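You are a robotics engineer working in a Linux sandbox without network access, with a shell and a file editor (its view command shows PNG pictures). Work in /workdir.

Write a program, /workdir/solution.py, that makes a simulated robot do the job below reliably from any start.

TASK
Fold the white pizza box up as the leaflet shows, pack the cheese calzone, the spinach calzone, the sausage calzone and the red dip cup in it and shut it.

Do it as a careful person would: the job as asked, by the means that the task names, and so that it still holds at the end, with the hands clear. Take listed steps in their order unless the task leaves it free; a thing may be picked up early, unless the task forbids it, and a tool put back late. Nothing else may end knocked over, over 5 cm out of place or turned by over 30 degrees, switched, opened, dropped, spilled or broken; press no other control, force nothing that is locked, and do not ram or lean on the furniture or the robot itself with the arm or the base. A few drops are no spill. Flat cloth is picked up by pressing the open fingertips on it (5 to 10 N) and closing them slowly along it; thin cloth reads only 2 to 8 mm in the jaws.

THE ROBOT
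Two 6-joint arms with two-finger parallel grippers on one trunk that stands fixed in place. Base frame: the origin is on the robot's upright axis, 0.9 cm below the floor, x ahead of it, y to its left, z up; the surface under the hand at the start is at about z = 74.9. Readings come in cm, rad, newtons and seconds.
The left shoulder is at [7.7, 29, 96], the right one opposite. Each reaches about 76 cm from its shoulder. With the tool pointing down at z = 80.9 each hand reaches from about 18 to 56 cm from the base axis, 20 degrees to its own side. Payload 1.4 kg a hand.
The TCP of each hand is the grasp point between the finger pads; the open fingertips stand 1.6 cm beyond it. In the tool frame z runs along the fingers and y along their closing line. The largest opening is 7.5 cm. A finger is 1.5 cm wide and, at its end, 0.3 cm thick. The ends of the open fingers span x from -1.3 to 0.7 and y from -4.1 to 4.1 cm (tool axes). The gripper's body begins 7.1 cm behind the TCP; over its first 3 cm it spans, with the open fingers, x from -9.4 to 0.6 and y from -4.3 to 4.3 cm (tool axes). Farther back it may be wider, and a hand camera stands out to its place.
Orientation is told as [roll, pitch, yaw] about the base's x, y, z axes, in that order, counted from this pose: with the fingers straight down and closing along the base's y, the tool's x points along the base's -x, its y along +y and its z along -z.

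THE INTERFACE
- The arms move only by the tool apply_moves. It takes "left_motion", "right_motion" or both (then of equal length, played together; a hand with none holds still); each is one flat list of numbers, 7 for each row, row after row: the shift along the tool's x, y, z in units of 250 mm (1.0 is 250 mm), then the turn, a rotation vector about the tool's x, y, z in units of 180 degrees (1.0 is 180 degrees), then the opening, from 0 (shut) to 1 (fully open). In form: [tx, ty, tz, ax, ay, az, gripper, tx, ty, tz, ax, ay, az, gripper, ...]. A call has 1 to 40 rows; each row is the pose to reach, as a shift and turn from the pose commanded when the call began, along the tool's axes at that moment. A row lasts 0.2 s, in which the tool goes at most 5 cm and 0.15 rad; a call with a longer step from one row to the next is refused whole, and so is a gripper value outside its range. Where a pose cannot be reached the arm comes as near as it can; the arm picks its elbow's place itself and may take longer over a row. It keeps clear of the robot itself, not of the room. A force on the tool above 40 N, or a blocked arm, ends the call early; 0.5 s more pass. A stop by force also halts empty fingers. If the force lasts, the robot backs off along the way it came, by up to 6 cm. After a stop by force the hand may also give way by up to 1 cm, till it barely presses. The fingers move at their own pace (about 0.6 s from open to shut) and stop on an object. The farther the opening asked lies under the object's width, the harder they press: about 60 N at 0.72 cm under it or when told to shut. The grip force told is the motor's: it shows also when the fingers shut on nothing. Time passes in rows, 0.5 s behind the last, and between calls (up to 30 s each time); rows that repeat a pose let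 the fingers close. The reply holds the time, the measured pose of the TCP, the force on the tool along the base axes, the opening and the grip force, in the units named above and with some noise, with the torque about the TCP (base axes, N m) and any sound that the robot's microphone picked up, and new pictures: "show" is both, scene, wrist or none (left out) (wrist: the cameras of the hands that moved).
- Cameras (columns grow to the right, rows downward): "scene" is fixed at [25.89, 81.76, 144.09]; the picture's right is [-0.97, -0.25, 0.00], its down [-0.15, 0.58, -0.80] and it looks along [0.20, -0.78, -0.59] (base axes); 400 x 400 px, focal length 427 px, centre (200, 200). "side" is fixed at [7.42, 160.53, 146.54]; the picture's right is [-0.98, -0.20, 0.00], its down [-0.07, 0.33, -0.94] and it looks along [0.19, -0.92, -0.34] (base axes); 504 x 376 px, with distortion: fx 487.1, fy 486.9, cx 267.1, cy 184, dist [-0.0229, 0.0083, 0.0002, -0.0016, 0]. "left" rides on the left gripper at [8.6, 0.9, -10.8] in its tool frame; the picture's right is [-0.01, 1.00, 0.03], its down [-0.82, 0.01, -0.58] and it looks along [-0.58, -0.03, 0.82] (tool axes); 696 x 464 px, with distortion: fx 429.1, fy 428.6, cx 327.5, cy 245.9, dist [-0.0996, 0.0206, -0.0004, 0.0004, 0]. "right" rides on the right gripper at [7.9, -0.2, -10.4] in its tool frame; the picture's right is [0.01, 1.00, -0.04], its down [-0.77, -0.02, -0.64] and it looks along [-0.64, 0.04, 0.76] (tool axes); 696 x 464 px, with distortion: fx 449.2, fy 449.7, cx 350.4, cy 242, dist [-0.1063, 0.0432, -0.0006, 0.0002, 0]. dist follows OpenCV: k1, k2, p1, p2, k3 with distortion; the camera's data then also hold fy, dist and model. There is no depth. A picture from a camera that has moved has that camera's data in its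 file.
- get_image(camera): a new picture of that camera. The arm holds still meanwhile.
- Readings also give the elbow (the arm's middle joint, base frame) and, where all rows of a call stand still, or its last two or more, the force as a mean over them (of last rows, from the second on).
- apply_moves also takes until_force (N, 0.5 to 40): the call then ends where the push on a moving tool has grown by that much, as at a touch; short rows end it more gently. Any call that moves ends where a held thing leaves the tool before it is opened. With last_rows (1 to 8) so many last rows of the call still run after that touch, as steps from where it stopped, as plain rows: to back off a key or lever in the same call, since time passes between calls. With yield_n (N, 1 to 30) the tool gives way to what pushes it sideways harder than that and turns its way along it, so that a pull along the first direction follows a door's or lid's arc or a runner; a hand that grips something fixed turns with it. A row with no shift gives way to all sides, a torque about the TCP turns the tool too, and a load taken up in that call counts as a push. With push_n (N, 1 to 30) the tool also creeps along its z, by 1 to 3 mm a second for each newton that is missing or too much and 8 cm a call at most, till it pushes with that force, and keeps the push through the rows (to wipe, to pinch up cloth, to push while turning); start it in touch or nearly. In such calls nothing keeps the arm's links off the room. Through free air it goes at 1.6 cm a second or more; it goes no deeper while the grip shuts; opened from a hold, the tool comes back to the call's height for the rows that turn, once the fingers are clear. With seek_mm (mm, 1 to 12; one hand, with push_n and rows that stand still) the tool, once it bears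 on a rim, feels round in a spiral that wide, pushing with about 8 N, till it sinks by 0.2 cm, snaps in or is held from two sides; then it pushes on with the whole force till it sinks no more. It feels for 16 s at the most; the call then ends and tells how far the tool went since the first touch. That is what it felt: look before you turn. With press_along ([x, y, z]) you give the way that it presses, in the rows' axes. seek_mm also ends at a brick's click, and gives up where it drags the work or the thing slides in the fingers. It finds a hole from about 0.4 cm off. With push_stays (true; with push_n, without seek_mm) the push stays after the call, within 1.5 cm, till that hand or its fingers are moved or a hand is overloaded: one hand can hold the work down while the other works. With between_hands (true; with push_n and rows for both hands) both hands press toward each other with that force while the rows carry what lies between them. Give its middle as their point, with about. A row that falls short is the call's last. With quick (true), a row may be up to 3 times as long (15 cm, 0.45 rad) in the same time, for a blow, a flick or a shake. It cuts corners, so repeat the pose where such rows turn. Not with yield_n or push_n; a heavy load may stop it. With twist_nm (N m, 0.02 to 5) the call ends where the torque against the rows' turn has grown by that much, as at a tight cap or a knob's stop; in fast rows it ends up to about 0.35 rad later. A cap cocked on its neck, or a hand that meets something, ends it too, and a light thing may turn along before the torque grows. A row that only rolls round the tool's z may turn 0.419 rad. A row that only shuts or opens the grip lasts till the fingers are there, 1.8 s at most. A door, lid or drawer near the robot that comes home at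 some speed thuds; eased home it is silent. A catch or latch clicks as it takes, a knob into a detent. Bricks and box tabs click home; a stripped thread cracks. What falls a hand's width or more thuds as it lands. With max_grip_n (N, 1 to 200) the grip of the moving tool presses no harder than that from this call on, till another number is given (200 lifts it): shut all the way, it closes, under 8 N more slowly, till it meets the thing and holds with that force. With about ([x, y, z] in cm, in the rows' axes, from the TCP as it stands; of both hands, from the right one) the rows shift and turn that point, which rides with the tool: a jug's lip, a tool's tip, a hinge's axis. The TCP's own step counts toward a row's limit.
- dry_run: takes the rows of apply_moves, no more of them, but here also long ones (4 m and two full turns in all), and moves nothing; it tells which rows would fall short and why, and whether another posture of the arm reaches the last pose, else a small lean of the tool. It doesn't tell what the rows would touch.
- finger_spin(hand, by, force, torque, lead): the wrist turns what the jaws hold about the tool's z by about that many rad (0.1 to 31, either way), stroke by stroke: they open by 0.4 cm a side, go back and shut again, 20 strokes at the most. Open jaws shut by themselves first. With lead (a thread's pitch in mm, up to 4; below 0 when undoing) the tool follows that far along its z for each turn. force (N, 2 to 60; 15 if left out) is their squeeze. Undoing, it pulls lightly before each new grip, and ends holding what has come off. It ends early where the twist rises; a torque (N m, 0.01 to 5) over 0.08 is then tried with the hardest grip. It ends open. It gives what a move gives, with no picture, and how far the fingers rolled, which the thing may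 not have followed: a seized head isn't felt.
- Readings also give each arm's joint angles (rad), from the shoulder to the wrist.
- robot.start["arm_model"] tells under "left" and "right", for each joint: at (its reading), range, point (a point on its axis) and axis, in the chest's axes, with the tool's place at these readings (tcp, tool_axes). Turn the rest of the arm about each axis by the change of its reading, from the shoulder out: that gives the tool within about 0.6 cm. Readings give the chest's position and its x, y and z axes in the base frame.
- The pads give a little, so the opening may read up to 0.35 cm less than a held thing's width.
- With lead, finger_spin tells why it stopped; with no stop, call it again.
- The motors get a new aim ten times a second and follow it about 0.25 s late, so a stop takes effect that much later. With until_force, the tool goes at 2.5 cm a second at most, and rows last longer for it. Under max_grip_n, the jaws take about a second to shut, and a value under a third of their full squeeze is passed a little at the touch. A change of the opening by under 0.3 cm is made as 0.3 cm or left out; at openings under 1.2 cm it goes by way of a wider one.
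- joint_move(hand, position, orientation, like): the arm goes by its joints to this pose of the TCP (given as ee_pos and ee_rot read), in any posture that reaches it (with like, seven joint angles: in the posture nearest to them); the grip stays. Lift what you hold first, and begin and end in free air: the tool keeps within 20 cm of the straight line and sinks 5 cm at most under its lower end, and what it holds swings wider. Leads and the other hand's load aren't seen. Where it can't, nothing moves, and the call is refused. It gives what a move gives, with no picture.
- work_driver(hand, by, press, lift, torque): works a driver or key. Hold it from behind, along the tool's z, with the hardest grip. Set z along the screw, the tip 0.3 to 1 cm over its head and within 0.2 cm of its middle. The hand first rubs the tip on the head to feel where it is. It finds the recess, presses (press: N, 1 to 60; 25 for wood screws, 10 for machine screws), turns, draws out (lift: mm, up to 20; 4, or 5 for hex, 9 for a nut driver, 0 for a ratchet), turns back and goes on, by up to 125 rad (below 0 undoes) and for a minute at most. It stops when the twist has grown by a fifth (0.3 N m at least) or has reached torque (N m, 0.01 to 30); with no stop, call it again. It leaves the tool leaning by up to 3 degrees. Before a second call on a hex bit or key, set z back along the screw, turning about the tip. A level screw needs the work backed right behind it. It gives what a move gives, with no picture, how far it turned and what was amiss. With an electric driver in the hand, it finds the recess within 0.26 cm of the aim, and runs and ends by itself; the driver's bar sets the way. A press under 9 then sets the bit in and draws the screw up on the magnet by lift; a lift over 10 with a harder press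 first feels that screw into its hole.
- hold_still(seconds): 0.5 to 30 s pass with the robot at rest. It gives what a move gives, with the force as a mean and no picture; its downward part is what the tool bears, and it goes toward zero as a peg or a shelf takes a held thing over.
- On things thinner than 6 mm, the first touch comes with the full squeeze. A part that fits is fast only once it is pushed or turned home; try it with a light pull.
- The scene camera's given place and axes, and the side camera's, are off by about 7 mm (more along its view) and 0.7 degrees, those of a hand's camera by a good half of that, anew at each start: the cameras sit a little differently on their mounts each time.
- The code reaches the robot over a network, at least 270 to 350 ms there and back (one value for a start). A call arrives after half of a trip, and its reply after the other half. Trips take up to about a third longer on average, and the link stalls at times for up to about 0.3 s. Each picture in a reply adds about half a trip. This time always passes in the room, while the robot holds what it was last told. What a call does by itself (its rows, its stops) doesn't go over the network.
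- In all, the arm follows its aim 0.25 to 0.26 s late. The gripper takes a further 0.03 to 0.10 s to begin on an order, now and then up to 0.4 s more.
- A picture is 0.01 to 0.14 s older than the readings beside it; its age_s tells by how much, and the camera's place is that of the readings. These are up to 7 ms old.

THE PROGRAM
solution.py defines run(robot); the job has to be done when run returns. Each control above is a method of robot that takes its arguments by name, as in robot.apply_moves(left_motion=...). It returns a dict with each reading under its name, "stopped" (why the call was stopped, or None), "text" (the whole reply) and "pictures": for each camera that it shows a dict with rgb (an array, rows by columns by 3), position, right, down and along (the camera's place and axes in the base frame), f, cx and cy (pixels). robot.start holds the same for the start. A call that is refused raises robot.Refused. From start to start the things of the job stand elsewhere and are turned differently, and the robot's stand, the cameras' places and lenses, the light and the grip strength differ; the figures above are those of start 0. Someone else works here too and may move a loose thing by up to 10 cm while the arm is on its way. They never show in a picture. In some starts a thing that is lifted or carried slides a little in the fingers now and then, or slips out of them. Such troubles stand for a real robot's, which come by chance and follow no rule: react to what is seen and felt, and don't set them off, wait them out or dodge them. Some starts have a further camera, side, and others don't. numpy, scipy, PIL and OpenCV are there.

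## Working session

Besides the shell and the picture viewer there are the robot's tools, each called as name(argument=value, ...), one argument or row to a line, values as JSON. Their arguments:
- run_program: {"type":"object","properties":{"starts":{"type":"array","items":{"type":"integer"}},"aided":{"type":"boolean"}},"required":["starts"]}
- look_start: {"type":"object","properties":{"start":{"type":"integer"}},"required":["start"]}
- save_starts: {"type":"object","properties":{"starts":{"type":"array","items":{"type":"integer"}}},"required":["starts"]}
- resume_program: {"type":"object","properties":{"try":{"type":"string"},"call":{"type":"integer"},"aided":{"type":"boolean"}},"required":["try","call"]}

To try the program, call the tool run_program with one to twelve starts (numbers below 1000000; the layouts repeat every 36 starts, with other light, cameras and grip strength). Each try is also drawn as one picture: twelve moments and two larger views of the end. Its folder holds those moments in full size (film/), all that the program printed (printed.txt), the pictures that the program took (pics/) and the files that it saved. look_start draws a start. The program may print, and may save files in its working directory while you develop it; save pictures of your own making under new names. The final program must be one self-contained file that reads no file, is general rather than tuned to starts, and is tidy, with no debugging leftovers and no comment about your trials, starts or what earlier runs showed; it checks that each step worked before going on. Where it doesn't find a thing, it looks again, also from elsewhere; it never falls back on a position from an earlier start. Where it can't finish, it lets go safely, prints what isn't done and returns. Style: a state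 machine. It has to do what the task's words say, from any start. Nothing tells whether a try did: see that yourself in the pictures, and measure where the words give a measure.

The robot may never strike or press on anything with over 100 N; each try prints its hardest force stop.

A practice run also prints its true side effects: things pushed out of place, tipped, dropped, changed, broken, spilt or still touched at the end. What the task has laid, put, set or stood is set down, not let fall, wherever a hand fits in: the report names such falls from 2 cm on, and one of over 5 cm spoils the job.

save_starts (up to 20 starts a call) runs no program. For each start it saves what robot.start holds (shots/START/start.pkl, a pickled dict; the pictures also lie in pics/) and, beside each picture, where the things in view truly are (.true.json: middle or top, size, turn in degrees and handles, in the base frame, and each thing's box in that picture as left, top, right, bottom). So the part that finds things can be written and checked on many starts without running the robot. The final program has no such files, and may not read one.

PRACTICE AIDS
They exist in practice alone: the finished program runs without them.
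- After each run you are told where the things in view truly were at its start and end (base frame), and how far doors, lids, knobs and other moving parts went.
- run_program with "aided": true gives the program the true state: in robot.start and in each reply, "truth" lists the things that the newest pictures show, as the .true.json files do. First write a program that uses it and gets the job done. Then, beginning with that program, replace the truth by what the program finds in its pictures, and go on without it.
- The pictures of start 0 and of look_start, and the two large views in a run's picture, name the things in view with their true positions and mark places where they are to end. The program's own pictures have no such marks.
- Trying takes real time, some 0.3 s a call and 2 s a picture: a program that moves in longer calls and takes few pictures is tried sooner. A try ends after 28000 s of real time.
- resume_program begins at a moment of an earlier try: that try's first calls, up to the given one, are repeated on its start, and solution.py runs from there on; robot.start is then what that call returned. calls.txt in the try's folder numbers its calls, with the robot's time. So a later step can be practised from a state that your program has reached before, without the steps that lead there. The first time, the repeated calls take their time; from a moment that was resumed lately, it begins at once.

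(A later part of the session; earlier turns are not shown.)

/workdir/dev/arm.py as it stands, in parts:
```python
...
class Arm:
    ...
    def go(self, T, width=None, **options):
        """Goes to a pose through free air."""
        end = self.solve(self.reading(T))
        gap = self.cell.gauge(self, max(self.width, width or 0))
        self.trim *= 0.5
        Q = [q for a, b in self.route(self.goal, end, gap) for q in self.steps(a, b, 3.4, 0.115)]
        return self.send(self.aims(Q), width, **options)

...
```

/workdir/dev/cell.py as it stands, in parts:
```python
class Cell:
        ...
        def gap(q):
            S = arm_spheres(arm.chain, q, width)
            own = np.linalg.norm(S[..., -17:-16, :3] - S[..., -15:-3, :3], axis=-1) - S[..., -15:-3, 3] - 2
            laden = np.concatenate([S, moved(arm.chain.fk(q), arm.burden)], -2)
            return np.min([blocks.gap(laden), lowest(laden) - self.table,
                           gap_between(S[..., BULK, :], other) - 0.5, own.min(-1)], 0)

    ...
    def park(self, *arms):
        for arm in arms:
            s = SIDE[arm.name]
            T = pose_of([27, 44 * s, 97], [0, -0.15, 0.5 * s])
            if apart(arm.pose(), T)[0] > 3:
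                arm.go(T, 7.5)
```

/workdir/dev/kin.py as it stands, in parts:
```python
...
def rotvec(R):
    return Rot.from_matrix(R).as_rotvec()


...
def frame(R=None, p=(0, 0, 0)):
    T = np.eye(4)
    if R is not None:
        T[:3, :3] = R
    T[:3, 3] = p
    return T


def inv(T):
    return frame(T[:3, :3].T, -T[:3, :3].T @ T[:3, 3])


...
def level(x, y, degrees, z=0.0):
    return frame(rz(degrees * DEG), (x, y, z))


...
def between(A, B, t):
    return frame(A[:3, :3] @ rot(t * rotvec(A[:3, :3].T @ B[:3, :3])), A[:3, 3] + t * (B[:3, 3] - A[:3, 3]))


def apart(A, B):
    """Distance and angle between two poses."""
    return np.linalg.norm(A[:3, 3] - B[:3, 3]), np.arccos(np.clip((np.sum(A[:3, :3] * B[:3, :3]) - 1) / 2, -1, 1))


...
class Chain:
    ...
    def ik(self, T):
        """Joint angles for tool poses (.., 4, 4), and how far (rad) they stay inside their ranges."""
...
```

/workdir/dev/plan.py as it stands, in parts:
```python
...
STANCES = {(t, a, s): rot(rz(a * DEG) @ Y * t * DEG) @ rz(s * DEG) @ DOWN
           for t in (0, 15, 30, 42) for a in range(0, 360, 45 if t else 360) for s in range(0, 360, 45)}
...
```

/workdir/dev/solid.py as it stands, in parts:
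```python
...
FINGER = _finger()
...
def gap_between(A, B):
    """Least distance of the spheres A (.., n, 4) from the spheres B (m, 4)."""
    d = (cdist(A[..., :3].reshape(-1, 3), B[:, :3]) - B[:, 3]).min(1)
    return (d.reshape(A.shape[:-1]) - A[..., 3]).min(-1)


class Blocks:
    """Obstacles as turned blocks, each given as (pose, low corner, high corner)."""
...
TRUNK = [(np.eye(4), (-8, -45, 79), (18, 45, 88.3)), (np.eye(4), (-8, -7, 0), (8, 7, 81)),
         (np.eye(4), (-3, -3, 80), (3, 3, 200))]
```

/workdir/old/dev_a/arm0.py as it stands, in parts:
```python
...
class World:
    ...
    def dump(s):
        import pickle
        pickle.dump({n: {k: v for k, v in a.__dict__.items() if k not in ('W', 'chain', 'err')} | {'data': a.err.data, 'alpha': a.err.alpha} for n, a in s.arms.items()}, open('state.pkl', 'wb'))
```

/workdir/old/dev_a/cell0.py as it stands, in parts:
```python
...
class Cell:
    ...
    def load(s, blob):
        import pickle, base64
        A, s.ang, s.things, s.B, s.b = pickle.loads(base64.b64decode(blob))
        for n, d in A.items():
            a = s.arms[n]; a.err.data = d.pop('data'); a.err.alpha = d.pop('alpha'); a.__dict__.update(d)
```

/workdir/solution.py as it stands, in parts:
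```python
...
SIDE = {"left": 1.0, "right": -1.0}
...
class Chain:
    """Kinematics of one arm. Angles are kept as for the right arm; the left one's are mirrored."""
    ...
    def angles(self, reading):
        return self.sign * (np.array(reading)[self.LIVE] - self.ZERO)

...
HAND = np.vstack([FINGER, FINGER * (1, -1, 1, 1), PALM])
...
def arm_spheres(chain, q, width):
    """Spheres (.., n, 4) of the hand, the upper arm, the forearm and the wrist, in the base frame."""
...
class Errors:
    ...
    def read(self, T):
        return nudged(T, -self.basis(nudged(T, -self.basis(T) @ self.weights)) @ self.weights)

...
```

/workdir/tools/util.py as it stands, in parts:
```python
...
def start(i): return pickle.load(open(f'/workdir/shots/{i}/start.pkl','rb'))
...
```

```bash
cd /workdir && python3 - <<'E'
import pickle,glob
for d in sorted(glob.glob('runs/068*')+glob.glob('runs/070*')):
    L=pickle.load(open(d+'/log.pkl','rb'))
    for e in L:
        t=e['out'].get('text','')
        if 'out of reach' in t or e['out'].get('stopped'):
            print(d[5:],e['n'],e['tag'][:30],[l[:260] for l in t.split('\n') if 'out of reach' in l],(e['out']['stopped'] or '')[:60]) if 'held thing' not in (e['out']['stopped'] or '') else None
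L=pickle.load(open('runs/070_start11/log.pkl','rb'))
for e in L[94:102]: print(e['n'],e['tag'][:20],e['out']['left_joint angles'])
print(pickle.load(open('shots/18/start.pkl','rb'))['arm_model']['left']['range'])
E
```

```text
068_start11 39 through<work<sides [] stopped in row 10 (left hand): the force on the tool passed 
068_start18 153 through<work<sides [] stopped in row 8 (left hand): the force on the tool passed i
068_start25 93 through<work<sides [] stopped in row 6 (left hand): the force on the tool passed i
068_start25 114 through<swing<work<sides ['right hand out of reach, approached as far as the arm can: row 2 (row 2: the arm would meet the other arm; short by 0.6 cm and 0.0 rad)'] 
068_start25 121 go<park<overview<recover ['right hand out of reach, approached as far as the arm can: row 2 (row 2: the arm would meet the other arm; short by 1.6 cm and 0.0 rad)'] 
068_start25 126 go<park<overview<recover ['right hand out of reach, approached as far as the arm can: row 1 (row 1: the arm would meet the other arm; short by 5.0 cm and 0.035 rad)'] 
068_start25 129 bear<release<recover ['right hand out of reach, approached as far as the arm can: row 2 (row 2: the arm would meet the other arm; short by 0.3 cm and 0.0 rad)'] 
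068_start25 134 go<park<overview<recover ['right hand out of reach, approached as far as the arm can: row 1 (row 1: the arm would meet the other arm; short by 4.7 cm and 0.035 rad)'] 
068_start25 139 go<park<overview<recover ['right hand out of reach, approached as far as the arm can: row 1 (row 1: the arm would meet the other arm; short by 4.7 cm and 0.035 rad)'] 
070_start11 98 jaws<trial<main<run<<module><_ ["left hand out of reach, approached as far as the arm can: row 1 (row 1: the arm can't take that pose from this posture; short by 0.0 cm and 0.07 rad)"] 
070_start11 110 bear<trial<main<run<<module><_ [] stopped in row 2 (left hand): the force on the tool passed i
94 trial<main<run<<modu [-0.414, 0.773, 0.0, 1.674, 0.668, 1.503, -0.503]
95 bear<trial<main<run< [-0.415, 0.778, 0.0, 1.676, 0.661, 1.511, -0.503]
96 jaws<trial<main<run< [-0.415, 0.778, 0.0, 1.676, 0.663, 1.51, -0.503]
97 through<trial<main<r [-0.305, 0.691, 0.0, 1.817, 0.513, 1.742, -0.401]
98 jaws<trial<main<run< [-0.307, 0.684, 0.0, 1.813, 0.517, 1.751, -0.403]
99 bear<release<main<ru [-0.295, 0.637, 0.0, 1.913, 0.412, 1.777, -0.403]
100 jaws<release<main<ru [-0.297, 0.632, 0.0, 1.916, 0.401, 1.805, -0.407]
101 line<rise<release<ma [-0.284, 0.384, 0.0, 1.997, 0.565, 1.817, -0.403]
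[[-2.58309, 3.01942], [-1.53589, 2.05949], [0.0, 0.0], [0.03491, 3.05433], [-1.53589, 1.53589], [0.03491, 3.10669], [-2.05949, 2.05949]]
```

```bash
cd /workdir && cat > tmp/gap.py <<'E'
import pickle,sys
for m in 'head kin cam box solid'.split(): exec(open(f'/workdir/dev/{m}.py').read())
L=pickle.load(open(f'runs/{sys.argv[1]}/log.pkl','rb'))
ch={h:Chain(h,L[0]['out']['arm_model'][h]) for h in SIDE}; q={}; w={}
for e in L:
    o=e['out']
    for h in SIDE:
        if h+'_ee_pos' in o: q[h]=ch[h].angles(o[h+'_joint angles']); w[h]=o[h+'_grip_width']
    if int(sys.argv[2])<=e['n']<=int(sys.argv[3]):
        A,B=[arm_spheres(ch[h],q[h],w[h]) for h in SIDE]; d=cdist(A[:,:3],B[:,:3])-A[:,3:]-B[:,3]; i,j=np.unravel_index(d.argmin(),d.shape)
        nm=lambda i: f'hand{HAND[i].round(1)}' if i<len(HAND) else f'arm{i-len(HAND)}'
        print(e['n'],e['tag'][:14],round(d.min(),1),nm(i),nm(j),'OOR'*('out of reach' in o['text']))
E
python3 tmp/gap.py 068_start25 108 130; ./ln 068_start25 | tail -12; grep -n "dry_run" -B12 -A12 runs/013_start17/solution.py | cut -c1-200 | tail -40
```

```text
108 line<work<side 8.3 arm4 arm13 
109 line<work<side 9.4 arm4 arm13 
110 settle<work<si 9.8 arm4 arm13 
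111 settle<work<si 9.7 arm4 arm13 
112 line<work<side 8.9 arm4 arm13 
113 through<swing< 7.1 arm5 arm13 
114 through<swing< 5.2 hand[  8.8   0.  -11.6   2. ] hand[-0.2 -0.8 -4.6  0.8] OOR
115 bear<release<r 5.3 hand[  8.8   0.  -11.6   2. ] hand[-0.2 -0.8 -4.6  0.8] 
116 jaws<release<r 5.3 hand[  8.8   0.  -11.6   2. ] hand[-0.2 -0.8 -4.6  0.8] 
117 line<rise<rele 7.5 hand[0.5 0.2 1.3 0.2] hand[ 0.5 -0.2  1.3  0.2] 
118 bear<release<r 7.5 hand[0.5 0.2 1.3 0.2] hand[ 0.5 -0.2  1.3  0.2] 
119 jaws<release<r 7.5 hand[0.5 0.2 1.3 0.2] hand[ 0.5 -0.2  1.3  0.2] 
120 line<rise<rele 6.3 arm5 arm13 
121 go<park<overvi 4.7 arm5 arm13 OOR
122 bear<release<r 4.8 arm5 arm13 
123 jaws<release<r 4.8 arm5 arm13 
124 bear<release<r 4.8 arm5 arm13 
125 jaws<release<r 4.8 arm5 arm13 
126 go<park<overvi 4.8 arm5 arm13 OOR
127 bear<release<r 4.8 arm5 arm13 
128 jaws<release<r 4.8 arm5 arm13 
129 bear<release<r 4.8 arm5 arm13 OOR
130 bear<release<r 4.8 arm5 arm13 
[85] 74 Pinch s+ l(0,-1,0,36)  v0.67 ^6 s+=6(6) | 40.4 13.0 201 e0.0,0.2,-0
[93] 85 Pinch s+ l(10,-1,-3,46)  v0.69 ^12 s+=12(6) | 40.4 13.0 201 e0.8,0.4,-1
[93] FAULT SIDES left arm: stopped in row 6 (left hand): the force on the tool passed its limit at 40 N (the readings are from 
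[103] RECOVER [41.7 13.3 74.2] 200 ([41.5, 13.5, 74.2], -159.0) inland 13.2 ca[59. 45.] ca[ 65. -44.] ca[38. 41.] cu[ 43. -40.]
[114] 103 Sweep s+ r(0,1,6,-20,-20) l(-6,8,15,225,225) v0.79 ^11 s+=10(11) | 41.6 13.5 200 e-0.1,0.0,1
[114] FAULT SIDES right arm: , approached as far as the arm can: row 2 (row 2: the arm would meet the other arm; short by 0.6 cm
[121] FAULT RECOVER right arm: , approached as far as the arm can: row 2 (row 2: the arm would meet the other arm; short by 1.6 cm
[126] FAULT RECOVER right arm: , approached as far as the arm can: row 1 (row 1: the arm would meet the other arm; short by 5.0 cm
[129] FAULT RECOVER right arm: , approached as far as the arm can: row 2 (row 2: the arm would meet the other arm; short by 0.3 cm
[134] FAULT RECOVER right arm: , approached as far as the arm can: row 1 (row 1: the arm would meet the other arm; short by 4.7 cm
[139] FAULT RECOVER right arm: , approached as far as the arm can: row 1 (row 1: the arm would meet the other arm; short by 4.7 cm
[139] END SIDES faults 6 cpu 12
520-        R.swing(pose_of(p,e)); far=p[1]<-30; n=0
521-        SR=arm_spheres(R.chain,R.q,7.5)
522-        while n<(70 if far else 45):
523-            e=rng.uniform(-1,1,3)*[.8,.6,1.7]
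524-            a=rng.uniform([34,18,79],[42,26,86]); b=rng.uniform([8,-5,78],[14,50,86]) if far else np.array(p)+rng.uniform([-8,0,-4],[8,4,4])
525-            A,B=pose_of(a,e),pose_of(b,e); ok=True
526-            for T in [between(L.cmd,A,t) for t in (.3,.6)]+[between(A,B,t) for t in np.linspace(0,1,25)]:
527-                q,m=L.chain.ik(T); S=arm_spheres(L.chain,q,7.5)
528-                if m<.05: ok=False; break
529-                if min(gap_between(S,SR),gap_to_body(S))<-1: break
530-            if not ok: continue
531-            n+=1
532:            o=robot.dry_run(left_motion=rows_of(L.cmd,[A,B])); out.append((R.q.copy(),A,B,o['text']))
533-    pickle.dump(out,open('dry.pkl','wb'))
534-
535-
536-import pickle as _pk, cv2 as _cv, time as _time
537-
538-
539-class Logged:
540-    """Development only: records every call and reply."""
541-    def __init__(s, robot):
542-        s._r = robot; s.start = robot.start; s.Refused = robot.Refused; s.log = []; s.n = 0; s.tag = ''
543-        s._add('start', {}, robot.start)
544-    def _add(s, name, kw, o):
```

View /workdir/runs/068_start25/film/10_328s.png

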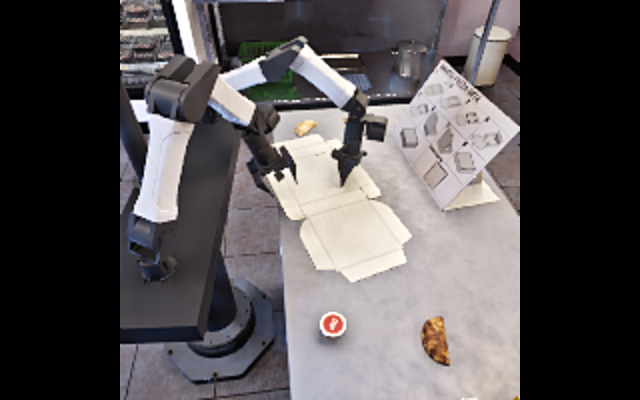

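```bash
cd /workdir && cat > dev/x2.py <<'E'
def main(J):
    cell = J.cell; cell.box.B = level(40, 7, 180, 74.3); cell.leaflet = (np.eye(4), (56, -50, 0), (100, 50, 101)); L, Rr = cell.arms.values(); rng = np.random.default_rng(1); out = []; S = list(STANCES.values())
    def rows(C, Ts): return [float(v) for T in Ts for D in [inv(C) @ T] for v in (*(D[:3, 3] / 25), *(rotvec(D[:3, :3]) / np.pi), 1)]
    def rand(arm, lo, hi):
        while 1:
            T = frame(S[rng.integers(len(S))], rng.uniform(lo, hi)); q, m = arm.chain.ik(T)
            if m > .15 and Blocks(TRUNK).gap(arm_spheres(arm.chain, q, 7.5)) > 1.5: return T
    cell.park(L, Rr)
    for k in range(14):
        try: Rr.go(rand(Rr, (26, -8, 80), (46, 16, 88)), 7.5 * (k % 2))
        except Fault: continue
        SR = arm_spheres(Rr.chain, Rr.q, Rr.width); n = 0
        for _ in range(3000):
            A = rand(L, (26, 25, 80), (48, 42, 95)); B = frame(A[:3, :3], Rr.read[:3, 3] + rng.uniform((-18, -15, -3), (18, 5, 8))); ok = False
            for T in [between(L.cmd, A, t) for t in (.3, .6)] + [between(A, B, t) for t in np.linspace(0, 1, 40)]:
                q, m = L.chain.ik(T); s = arm_spheres(L.chain, q, 7.5); g = gap_between(s, SR)
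                if m < .08 or Blocks(TRUNK).gap(s) < 1.5 or (g < 9 and apart(T, A)[0] < .01): break
                if g < -.5: ok = True; B = T; break
            if ok:
                out.append((Rr.q.copy(), Rr.width, A, B, R.dry_run(left_motion=rows(L.cmd, [A, B]))['text'])); n += 1
                if n == 22: break
    _pk.dump(out, open('dry.pkl', 'wb')); print(out[0][-1])
E
./mk x2
```

```text
(no output)
```

run_program(
  starts=[17],
  aided=true,
)

```text
start 17: the program ran to its end; ended at 168 s after 324 calls; force stops 0; side effects: none; picture: runs/071_start17/film.png
truly, at the start (base frame, cm): white pizza box middle [43.9, 6.2, 75.1], turned -168.0 degrees; cheese calzone middle [25.9, 32.6, 76.0], turned -116.0 degrees; white pizza box inside top [43.9, 6.0, 75.2], turned -168.0 degrees; spinach calzone middle [46.2, 42.5, 76.0], turned 97.0 degrees; sausage calzone middle [65.9, -33.4, 76.0], turned -55.0 degrees; red dip cup middle [38.4, -35.6, 76.2], turned -74.0 degrees; white pizza box right back ear middle [34.1, -9.4, 75.1], turned to 0.0 degrees (shut 90.0, open 0.0); white pizza box front wall middle [41.1, 19.2, 75.1], turned to -0.0 degrees (shut 90.0, open 0.0); white pizza box right front ear middle [28.6, 16.5, 75.1], turned to -0.0 degrees (shut 90.0, open 0.0); white pizza box wall top middle [40.4, 22.2, 75.1], turned to -0.0 degrees (shut 90.0, open 0.0); white pizza box inner wall middle [39.8, 25.0, 75.1], turned to 0.0 degrees (shut 90.0, open 0.0); white pizza box right side middle [31.3, 3.5, 75.1], turned to 0.0 degrees (shut 90.0, open 0.0); white pizza box right lid wing middle [37.8, -22.2, 75.1], turned to 0.0 degrees (shut 90.0, open 0.0); white pizza box back wall middle [46.6, -6.8, 75.1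], turned to -0.0 degrees (shut 90.0, open 0.0); white pizza box left front ear middle [53.6, 21.8, 75.1], turned to -0.0 degrees (shut 90.0, open 0.0); white pizza box lid middle [49.3, -19.3, 75.1], turned to 0.0 degrees (shut 90.0, open 0.0)
truly, at the end (base frame, cm): white pizza box middle [43.9, 6.2, 75.1], turned -168.0 degrees; cheese calzone middle [25.9, 32.6, 76.0], turned -116.0 degrees; white pizza box inside top [43.9, 6.0, 75.2], turned -168.0 degrees; spinach calzone middle [46.2, 42.5, 76.0], turned 97.0 degrees; sausage calzone middle [65.9, -33.4, 76.0], turned -55.0 degrees; red dip cup middle [38.4, -35.6, 76.2], turned -74.0 degrees; white pizza box right side middle [31.3, 3.5, 75.1], turned to 0.0 degrees (shut 90.0, open 0.0); white pizza box right front ear middle [28.6, 16.5, 75.1], turned to -0.0 degrees (shut 90.0, open 0.0); white pizza box right back ear middle [34.1, -9.4, 75.1], turned to 0.0 degrees (shut 90.0, open 0.0); white pizza box front wall middle [41.1, 19.2, 75.1], turned to -0.0 degrees (shut 90.0, open 0.0); white pizza box back wall middle [46.6, -6.8, 75.1], turned to -0.0 degrees (shut 90.0, open 0.0); white pizza box wall top middle [40.4, 22.2, 75.1], turned to -0.0 degrees (shut 90.0, open 0.0); white pizza box inner wall middle [39.8, 25.0, 75.1], turned to 0.0 degrees (shut 90.0, open 0.0); white pizza box right lid wing middle [37.8, -22.2, 75.1], turned to 0.0 degrees (shut 90.0, open 0.0); white pizza box left side middle [56.4, 8.9, 75.1], turned to 0.0 degrees (shut 90.0, open 0.0); white pizza box lid middle [49.3, -19.3, 75.1], turned to 0.0 degrees (shut 90.0, open 0.0)
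truly, parts that move: white pizza box right back ear turns from 90 (shut) to 0 (open) degrees: 0 at the start, 0 to 0 on the way, 0 at the end; white pizza box front wall turns from 90 (shut) to 0 (open) degrees: -0 at the start, -0 to -0 on the way, -0 at the end; white pizza box right front ear turns from 90 (shut) to 0 (open) degrees: -0 at the start, -0 to -0 on the way, -0 at the end; white pizza box wall top turns from 90 (shut) to 0 (open) degrees: -0 at the start, -0 to -0 on the way, -0 at the end; white pizza box inner wall turns from 90 (shut) to 0 (open) degrees: 0 at the start, 0 to 0 on the way, 0 at the end; white pizza box right side turns from 90 (shut) to 0 (open) degrees: 0 at the start, 0 to 0 on the way, 0 at the end; white pizza box right lid wing turns from 90 (shut) to 0 (open) degrees: 0 at the start, 0 to 0 on the way, 0 at the end; white pizza box back wall turns from 90 (shut) to 0 (open) degrees: -0 at the start, -0 to -0 on the way, -0 at the end
every row is in reach
[324] END SURVEY faults 0 cpu 5
```

```bash
cd /workdir && cat > tmp/dry.py <<'E'
import pickle,sys,re,collections
for m in 'head kin cam box solid'.split(): exec(open(f'/workdir/dev/{m}.py').read())
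L=pickle.load(open(f'runs/071_start17/log.pkl','rb')); D=pickle.load(open('runs/071_start17/dry.pkl','rb'))
ch={h:Chain(h,L[0]['out']['arm_model'][h]) for h in SIDE}
def nm(i):
    if i<2*len(FINGER): return 'finger'
    if i<len(HAND):
        k=i-2*len(FINGER); return 'motor' if k<4 else 'rail' if k<20 else 'bracket' if k<24 else 'camera' if k==24 else 'rail'
    k=i-len(HAND); return 'upper' if k<6 else 'fore' if k<12 else 'pitch' if k in(12,14) else 'wristtop'
G=collections.defaultdict(list); ok=collections.defaultdict(list)
for qr,w,A,B,t in D:
    SR=arm_spheres(ch['right'],qr,w); m=re.search(r'row 2: the arm would meet the other arm; short by ([\d.]+) cm',t)
    if m and 'row 1' not in t: T=between(A,B,1-float(m[1])/apart(A,B)[0])
    elif 'every row' in t: T=B
    else: print(t[:150]); continue
    S=arm_spheres(ch['left'],ch['left'].ik(T)[0],7.5); d=cdist(S[:,:3],SR[:,:3])-S[:,3:]-SR[:,3]; i,j=np.unravel_index(d.argmin(),d.shape)
    (G if m else ok)[tuple(sorted((nm(i),nm(j))))].append(round(float(d.min()),1))
for k in sorted(set(G)|set(ok)): print(k,len(G[k]),np.percentile(G[k],(0,50,90,100)).round(1) if G[k] else '','| passed',len(ok[k]))
E
python3 tmp/dry.py
```

```text
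left hand would fall short: row 1, 2 (row 1: the arm would meet the robot's body; short by 6.4 cm and 0.262 rad; no clear posture reaches the last pos
left hand would fall short: row 2 (row 2: the arm would meet the robot's body; short by 18.2 cm and 0.0 rad; no clear posture reaches the last pose fr
left hand would fall short: row 1, 2 (row 1: the arm would meet the robot's body; short by 4.3 cm and 0.192 rad; no clear posture reaches the last pos
('bracket', 'camera') 0  | passed 2
('bracket', 'wristtop') 4 [0.1 0.2 0.5 0.6] | passed 2
('camera', 'camera') 0  | passed 3
('camera', 'finger') 3 [-0.4 -0.1  0.1  0.2] | passed 5
('camera', 'motor') 2 [-0.6 -0.2  0.1  0.2] | passed 4
('camera', 'pitch') 0  | passed 1
('camera', 'rail') 1 [-0.3 -0.3 -0.3 -0.3] | passed 19
('camera', 'wristtop') 14 [-0.7 -0.2  0.6  0.7] | passed 19
('finger', 'finger') 5 [-0.4 -0.3  0.1  0.3] | passed 51
('finger', 'motor') 1 [1. 1. 1. 1.] | passed 0
('finger', 'rail') 13 [-1.1 -0.2  0.7  1.8] | passed 41
('finger', 'wristtop') 13 [-0.3  0.8  1.5  1.5] | passed 0
('fore', 'pitch') 1 [0.5 0.5 0.5 0.5] | passed 0
('fore', 'wristtop') 2 [0.1 0.2 0.3 0.3] | passed 0
('motor', 'wristtop') 22 [-0.3  0.5  0.8  1.5] | passed 1
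('pitch', 'wristtop') 11 [0.2 1.  1.2 1.9] | passed 0
('rail', 'rail') 0  | passed 2
('rail', 'wristtop') 13 [-0.5  0.6  1.1  1.3] | passed 2
('upper', 'wristtop') 1 [1.7 1.7 1.7 1.7] | passed 0
('wristtop', 'wristtop') 44 [-0.8  0.2  0.8  1.3] | passed 3
```

```bash
cd /workdir && sed -n '105,128p' runs/068_start25/calls.txt | cut -c1-60; python3 - <<'E'
import pickle
for m in 'head kin cam box solid'.split(): exec(open(f'/workdir/dev/{m}.py').read())
L=pickle.load(open('runs/068_start25/log.pkl','rb')); ch={h:Chain(h,L[0]['out']['arm_model'][h]) for h in SIDE}
for n in (114,120,121,125,126):
    o=L[n]['out']
    for h in SIDE:
        q=ch[h].angles(o[h+'_joint angles']); S=arm_spheres(ch[h],q,7.5)[len(HAND):]
        print(n,h,o[h+'_ee_pos'],o[h+'_ee_rot'],o[h+'_elbow'],S[5].round(),S[13].round(),q.round(2))
E
```

```text
105 318.7 s apply_moves
106 320.4 s apply_moves
107 326.1 s apply_moves
108 327.9 s apply_moves
109 329.8 s apply_moves
110 331.1 s apply_moves
111 332.4 s apply_moves
112 334.1 s apply_moves
113 335.7 s apply_moves
114 337.0 s apply_moves
115 338.4 s apply_moves
116 339.8 s apply_moves
117 342.7 s apply_moves
118 344.0 s apply_moves
119 345.4 s apply_moves
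120 347.3 s apply_moves
121 348.7 s apply_moves
122 349.9 s apply_moves
123 351.3 s apply_moves
124 352.5 s apply_moves
125 354.0 s apply_moves
126 355.2 s apply_moves
127 356.4 s apply_moves
128 357.9 s apply_moves
114 left [49.08, 8.05, 75.78] [0.005, 0.305, 1.14] [30.91, 22.82, 107.21] [ 31.  23. 107.   4.] [59. 15. 90.  4.] [-0.28  1.13  1.06  1.    0.3  -1.41]
114 right [37.15, 5.11, 83.04] [-0.419, -0.044, 1.876] [15.99, -14.5, 116.59] [ 16. -14. 117.   4.] [ 33.  12. 101.   4.] [ 1.    0.67  1.6   0.51  0.23 -0.91]
120 left [49.12, 7.9, 85.73] [-0.016, 0.335, 1.141] [29.1, 23.51, 110.6] [ 29.  23. 111.   4.] [ 59.  15. 100.   4.] [-0.28  0.98  0.96  1.24  0.33 -1.41]
120 right [36.77, 4.69, 86.2] [-0.384, -0.012, 1.88] [15.48, -15.08, 117.21] [ 16. -15. 117.   4.] [ 33.  12. 104.   4.] [ 1.    0.64  1.52  0.68  0.23 -0.91]
121 left [49.12, 7.9, 85.73] [-0.016, 0.335, 1.141] [29.1, 23.51, 110.6] [ 29.  23. 111.   4.] [ 59.  15. 100.   4.] [-0.28  0.98  0.96  1.24  0.33 -1.41]
121 right [36.57, 4.89, 90.89] [-0.404, -0.028, 1.885] [14.69, -16.33, 118.21] [ 15. -16. 118.   4.] [ 32.  12. 108.   4.] [ 1.01  0.57  1.44  0.8   0.23 -0.91]
125 left [49.11, 7.9, 85.74] [-0.014, 0.339, 1.143] [29.1, 23.51, 110.6] [ 29.  24. 111.   4.] [ 59.  15. 100.   4.] [-0.27  0.99  0.95  1.24  0.33 -1.41]
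125 right [36.29, 4.43, 90.89] [-0.383, -0.011, 1.885] [14.69, -16.33, 118.21] [ 15. -16. 118.   4.] [ 32.  12. 108.   4.] [ 1.01  0.57  1.44  0.83  0.23 -0.91]
126 left [49.11, 7.9, 85.74] [-0.014, 0.339, 1.143] [29.1, 23.51, 110.6] [ 29.  24. 111.   4.] [ 59.  15. 100.   4.] [-0.27  0.99  0.95  1.24  0.33 -1.41]
126 right [36.29, 4.43, 90.89] [-0.383, -0.011, 1.885] [14.69, -16.33, 118.21] [ 15. -16. 118.   4.] [ 32.  12. 108.   4.] [ 1.01  0.57  1.44  0.83  0.23 -0.91]
```

View /workdir/runs/068_start25/film/11_372s.png

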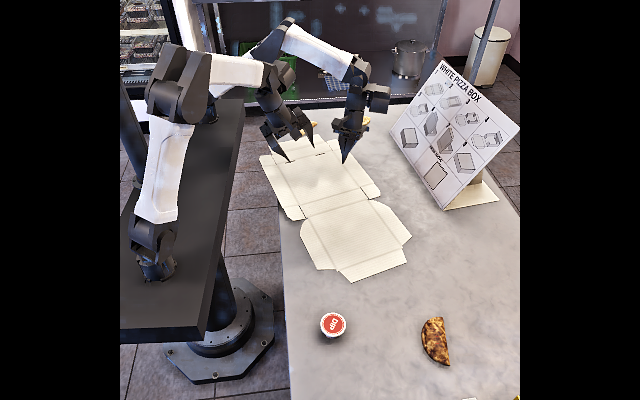

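```bash
cd /workdir && cat tools/ed.py; cat tools/mock.py | cut -c1-260; cat mockall; cat dev/things.py | sed -n 1,75p
```

```text
def sub(f,a,b):
    f='/workdir/dev/'+f+'.py'; s=open(f).read(); assert s.count(a)==1,(f,a,s.count(a)); open(f,'w').write(s.replace(a,b))
def cut(f,a,b,new):
    f='/workdir/dev/'+f+'.py'; s=open(f).read(); assert s.count(a)==1,(f,a,s.count(a)); i=s.index(a); j=s.index(b,i) if b else len(s); open(f,'w').write(s[:i]+new+s[j:])
"""Kinematic stand-in for smoke tests: python3 tools/mock.py START"""
import sys; sys.path.insert(0,'/workdir/tools')
from util import *
import os
os.chdir('/workdir/tmp')
G={}; exec(compile(open('/workdir/solution.py').read(),'solution.py','exec'),G)
frame,rot,inv,pose_of,rpy_of=[G[k] for k in 'frame rot inv pose_of rpy_of'.split()]
G['MOCK']=True; G['ECHO']=len(sys.argv)==2
import pickle,copy
TAB=pickle.load(open('/workdir/tools/tables.pkl','rb')) if os.path.exists('/workdir/tools/tables.pkl') else {}
def _find(W,*a,**k):
    b=W.robot.b
    if not W.edges: W.box.B=frame(G['rz'](np.radians(b['yaw'])),b['centre'])
def _watch(W,shots=None):
    if not W.food and not any(len(a.burden) for a in W.arms.values()): W.food=[G['Food']('cup' if 'cup' in n else 'calzone',np.array(t['centre'][:2]),np.radians(t['yaw']),.3,1) for n,t in W.robot.food.items()]
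def _choose(W,guesses,shots=None):
    s=G['J'].step; n=type(s).__name__; g=guesses[0]
    if len(g)==1: g={list(g)[0]:19 if n in('Pinch','LiftLid') else 46 if n=='Roll' else .655*(s.top-5)-11.5}
    W.ang.update(g); return g
C=G['Cell']; C.find_box=_find; C.study=lambda *a:True; C.choose=_choose; C.watch=_watch; C.food_missing=lambda W:False; G['tool_offset']=lambda s:np.eye(4); G['Map']=lambda *a:None
G['find_edges']=lambda m,p:TAB[LAY]
_s=G['Shot']; _s.hide=_s.hide_block=lambda *a:None
_a=G['Arm'].aims; G['Arm'].aims=lambda s,Q,push=(0,0,0),spot=None:_a(s,Q)
class Mock:
    class Refused(Exception): pass
    def __init__(s,i):
        if ':' in i:
            import glob; r,n=i.split(':'); s.start=dict([e for e in loadlog(glob.glob(f'/workdir/runs/{r}*')[0]) if e['n']==int(n)][-1]['out']); o=start(18); s.start['pictures']=o['pictures']; s.start['arm_model']=o['arm_model']
        else: o=s.start=start(int(i)); s.start['truth']=list(truth(int(i)).values())
        s.T={h:pose_of(s.start[h+'_ee_pos'],s.start[h+'_ee_rot']) for h in('left','right')}; s.w={h:7.5 for h in s.T}
        s.M={}; s.held={h:0 for h in s.T}
        for h in s.T:
            p=s.start['pictures'][h]; s.M[h]=inv(pose_of(o[h+'_ee_pos'],o[h+'_ee_rot']))@frame(np.array([p['right'],p['down'],p['along']]).T,p['position'])
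        s.ch={h:G['Chain'](h,s.start['arm_model'][h]) for h in s.T}; s.q={h:s.ch[h].ik(s.T[h])[0] for h in s.T}; s.cmd=dict(s.T); s.t=0
    def reply(s,cams=()):
        o=dict(stopped=None,text='',truth=s.start['truth'],pictures={},clock=s.t)
        for h,T in s.T.items():
            o.update({h+'_ee_pos':T[:3,3].tolist(),h+'_ee_rot':rpy_of(T).tolist(),h+'_grip_width':s.w[h],h+'_gripper_force':10.,h+'_contact_force':[0,0,0]})
        for c in cams:
            p=dict(s.start['pictures'][c])
            if c in s.T: C=s.T[c]@s.M[c]; p.update(position=C[:3,3],right=C[:3,0],down=C[:3,1],along=C[:3,2])
            o['pictures'][c]=p
        return o
    def apply_moves(s,show='none',**kw):
        hs=[h for h in s.T if h+'_motion' in kw]
        for h in hs:
            R=np.array(kw[h+'_motion']).reshape(-1,7); assert len(R)<=40 and 0<=R[:,6].min() and R[:,6].max()<=1, R[:,6]; last=np.eye(4)
            for r in R:
                D=frame(rot(r[3:6]*np.pi),r[:3]*25); d,a=G['apart'](D,last); last=D
                if d>5.001 or a>.1501: raise s.Refused('step')
                q=s.ch[h].ik(s.cmd[h]@D)[0]; dead=G['Arm'].DEAD+.00055*np.abs(s.ch[h].jacobian(q)[2]); q=q+G['Arm'].SAG; s.q[h]=np.clip(s.q[h],q-dead,q+dead)
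            s.cmd[h]=s.cmd[h]@D; s.T[h]=s.ch[h].fk(s.q[h]); s.w[h]=R[-1,6]*7.5
            if 'max_grip_n' in kw: s.held[h]={4:4.7,20:.9,6:1.0,200:0}.get(kw['max_grip_n'],.28)
            s.w[h]=max(s.w[h],s.held[h])
        s.t+=len(R)*.2+.9
        return s.reply(hs*(show in('wrist','both'))+['scene']*(show in('scene','both')))
    def get_image(s,camera): return s.reply([camera])
    def hold_still(s,seconds): return s.reply()
if __name__=='__main__':
    for i in sys.argv[1:]:
        LAY=int(i)%36; G['run'](Mock(i)); open(f'/workdir/tmp/mock{i}.txt','w').write('\n'.join(G['R'].lines)+'\n')
        if not G['ECHO']:
            L=G['R'].lines; print(i,L[-1],'moves',sum(' Move ' in l for l in L),'carries',sum(' Carry ' in l for l in L),*dict.fromkeys(l.split('] ',1)[1][:400] for l in L if 'FAULT' in l or 'ERROR' in l),flush=True)
#!/bin/bash
export OMP_NUM_THREADS=1 OPENBLAS_NUM_THREADS=1
cd /workdir; python3 tools/mock.py $(seq 0 2 35) > tmp/m0.txt 2>&1 & python3 tools/mock.py $(seq 1 2 35) > tmp/m1.txt 2>&1; wait
def _arc(a, b, y, z, end):
    t = np.linspace(0, end, 17)
    return np.c_[a * np.cos(t), y + b * np.sin(t), z + 0 * t]


# For each kind: points that span its coloured part, and the mix of log colours that is 1 on it and 0 on the table.
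LOOKS = {"calzone": (np.r_[_arc(5.4, 5.3, -2.6, 0.3, np.pi), _arc(3.6, 2.6, -1.8, 1.8, np.pi)], (1.5, 3.5, -5.0)),
         "cup": (_arc(2.35, 2.35, 0, 2.6, 2 * np.pi), (2.2, -2.2, 0.0))}
BODY = {"calzone": np.array([(x, y, 1.05, 1.05) for y, end, n in ((-1.6, 4.2, 5), (0.1, 3.2, 4), (1.5, 1.0, 2))
                             for x in np.linspace(-end, end, n)]),
        "cup": np.c_[_arc(1.45, 1.45, 0, 1.3, 2 * np.pi)[1::2], [1.35] * 8]}
WANTED = {"calzone": 3, "cup": 1}


class Map:
    """A picture laid out on a level, in squares of 0.3 cm, as far as it shows that level."""

    STEP, LOW = 0.3, np.array([6.0, -66.0])
    GRID = np.stack(np.meshgrid(np.arange(6, 96, STEP), np.arange(-66, 78, STEP)), -1)

    def __init__(self, shot, z, blocks):
        shot = copy.copy(shot)
        shot.hidden = shot.hidden.copy()
        for block in blocks:
            shot.hide_block(*block)
        self.eye = shot.T[:3, 3] - (0, 0, z)
        uv = shot.project(np.dstack([self.GRID, np.full(self.GRID.shape[:2], z)]))
        steep = np.linalg.norm(self.GRID - self.eye[:2], axis=-1) < 2.0 * self.eye[2]
        self.shown = (shot.inside(uv) & (sample(shot.hidden, uv) < 0.01) & steep).astype(np.float32)
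        self.colour = np.log(sample(cv2.GaussianBlur(shot.rgb, (0, 0), 0.8), uv) + np.float32(15))

    def at(self, image, P):
        return sample(image, ((P - self.LOW) / self.STEP).reshape(-1, *P.shape[-2:])).reshape(P.shape[:-1])

    def silhouette(self, points):
        """Points round the outline that a solid shows on the level, and their outward normals."""
        flat = self.eye[:2] + (points - self.eye)[:, :2] * (self.eye[2] / (self.eye[2] - points[:, 2:]))
        hull = cv2.convexHull(flat.astype(np.float32))[:, 0] @ (1, 1j)
        hull = np.r_[hull, hull[0]]
        run = np.r_[0, np.cumsum(np.abs(np.diff(hull)))]
        rim = np.interp(np.linspace(0, run[-1], 40, endpoint=False), run, hull)
        normal = np.exp(1j * np.angle((np.roll(rim, 1) - np.roll(rim, -1)) * 1j))
        return np.c_[rim.real, rim.imag], np.c_[normal.real, normal.imag]

    def tint(self, kind):
        v = self.colour @ np.float32(LOOKS[kind][1])
        plain = np.median(v[self.shown > 0]) if self.shown.any() else 0
        v = np.where(self.shown > 0, v - plain, 0)
        around = cv2.medianBlur(np.clip(v[::3, ::3] * 60 + 128, 0, 255).astype(np.uint8), 29) / np.float32(60) - 128 / 60
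        v = v - cv2.resize(around, v.shape[::-1])
        full = np.maximum(0.7 * cv2.dilate(cv2.blur(v, (3, 3)), np.ones((7, 7))), 0.8)
        return np.clip(1.3 * v / full - 0.3, 0, 1) * self.shown

    def fit(self, kind, tint, place):
        """The piece of food of this kind that best explains the tinted patch near a place."""
        yaw = 0.0
        for reach, step, turn in ((3.6, 0.6, 15), (0.75, 0.25, 4), (0.3, 0.1, 1.5)):
            moves = np.array(list(itertools.product(np.arange(-reach, reach + 0.01, step), repeat=2)))[:, None]
            trials = []
            for a in yaw + turn * DEG * np.array([0] if kind == "cup" else range(24) if reach > 1 else range(-3, 4)):
                rim, normal = self.silhouette(apply(frame(rz(a), (*place, 0)), LOOKS[kind][0]))
                shown = self.at(self.shown, rim + moves + 0.4 * normal) * self.at(self.shown, rim + moves - 0.4 * normal)
                step_up = sum(w * self.at(tint, rim + moves + d * normal)
                              for d, w in ((-0.7, 0.4), (-0.15, 0.6), (0.45, -0.5), (0.8, -0.5)))
                score = (step_up * shown).sum(1) / (0.8 * shown.sum(1) + 8)
                k = score.argmax()
                trials.append((score[k], shown[k].mean(), a, place + moves[k, 0]))
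            score, shown, yaw, place = max(trials, key=lambda t: t[0])
        far = np.linalg.norm(np.r_[place, 0] - self.eye)
        return Food(kind, place, yaw, 0.008 * far ** 2 / self.eye[2] + 1.5 * (1 - shown), score * (shown > 0.55))

    def food(self):
        found = []
        for kind in LOOKS:
            tint = self.tint(kind)
```

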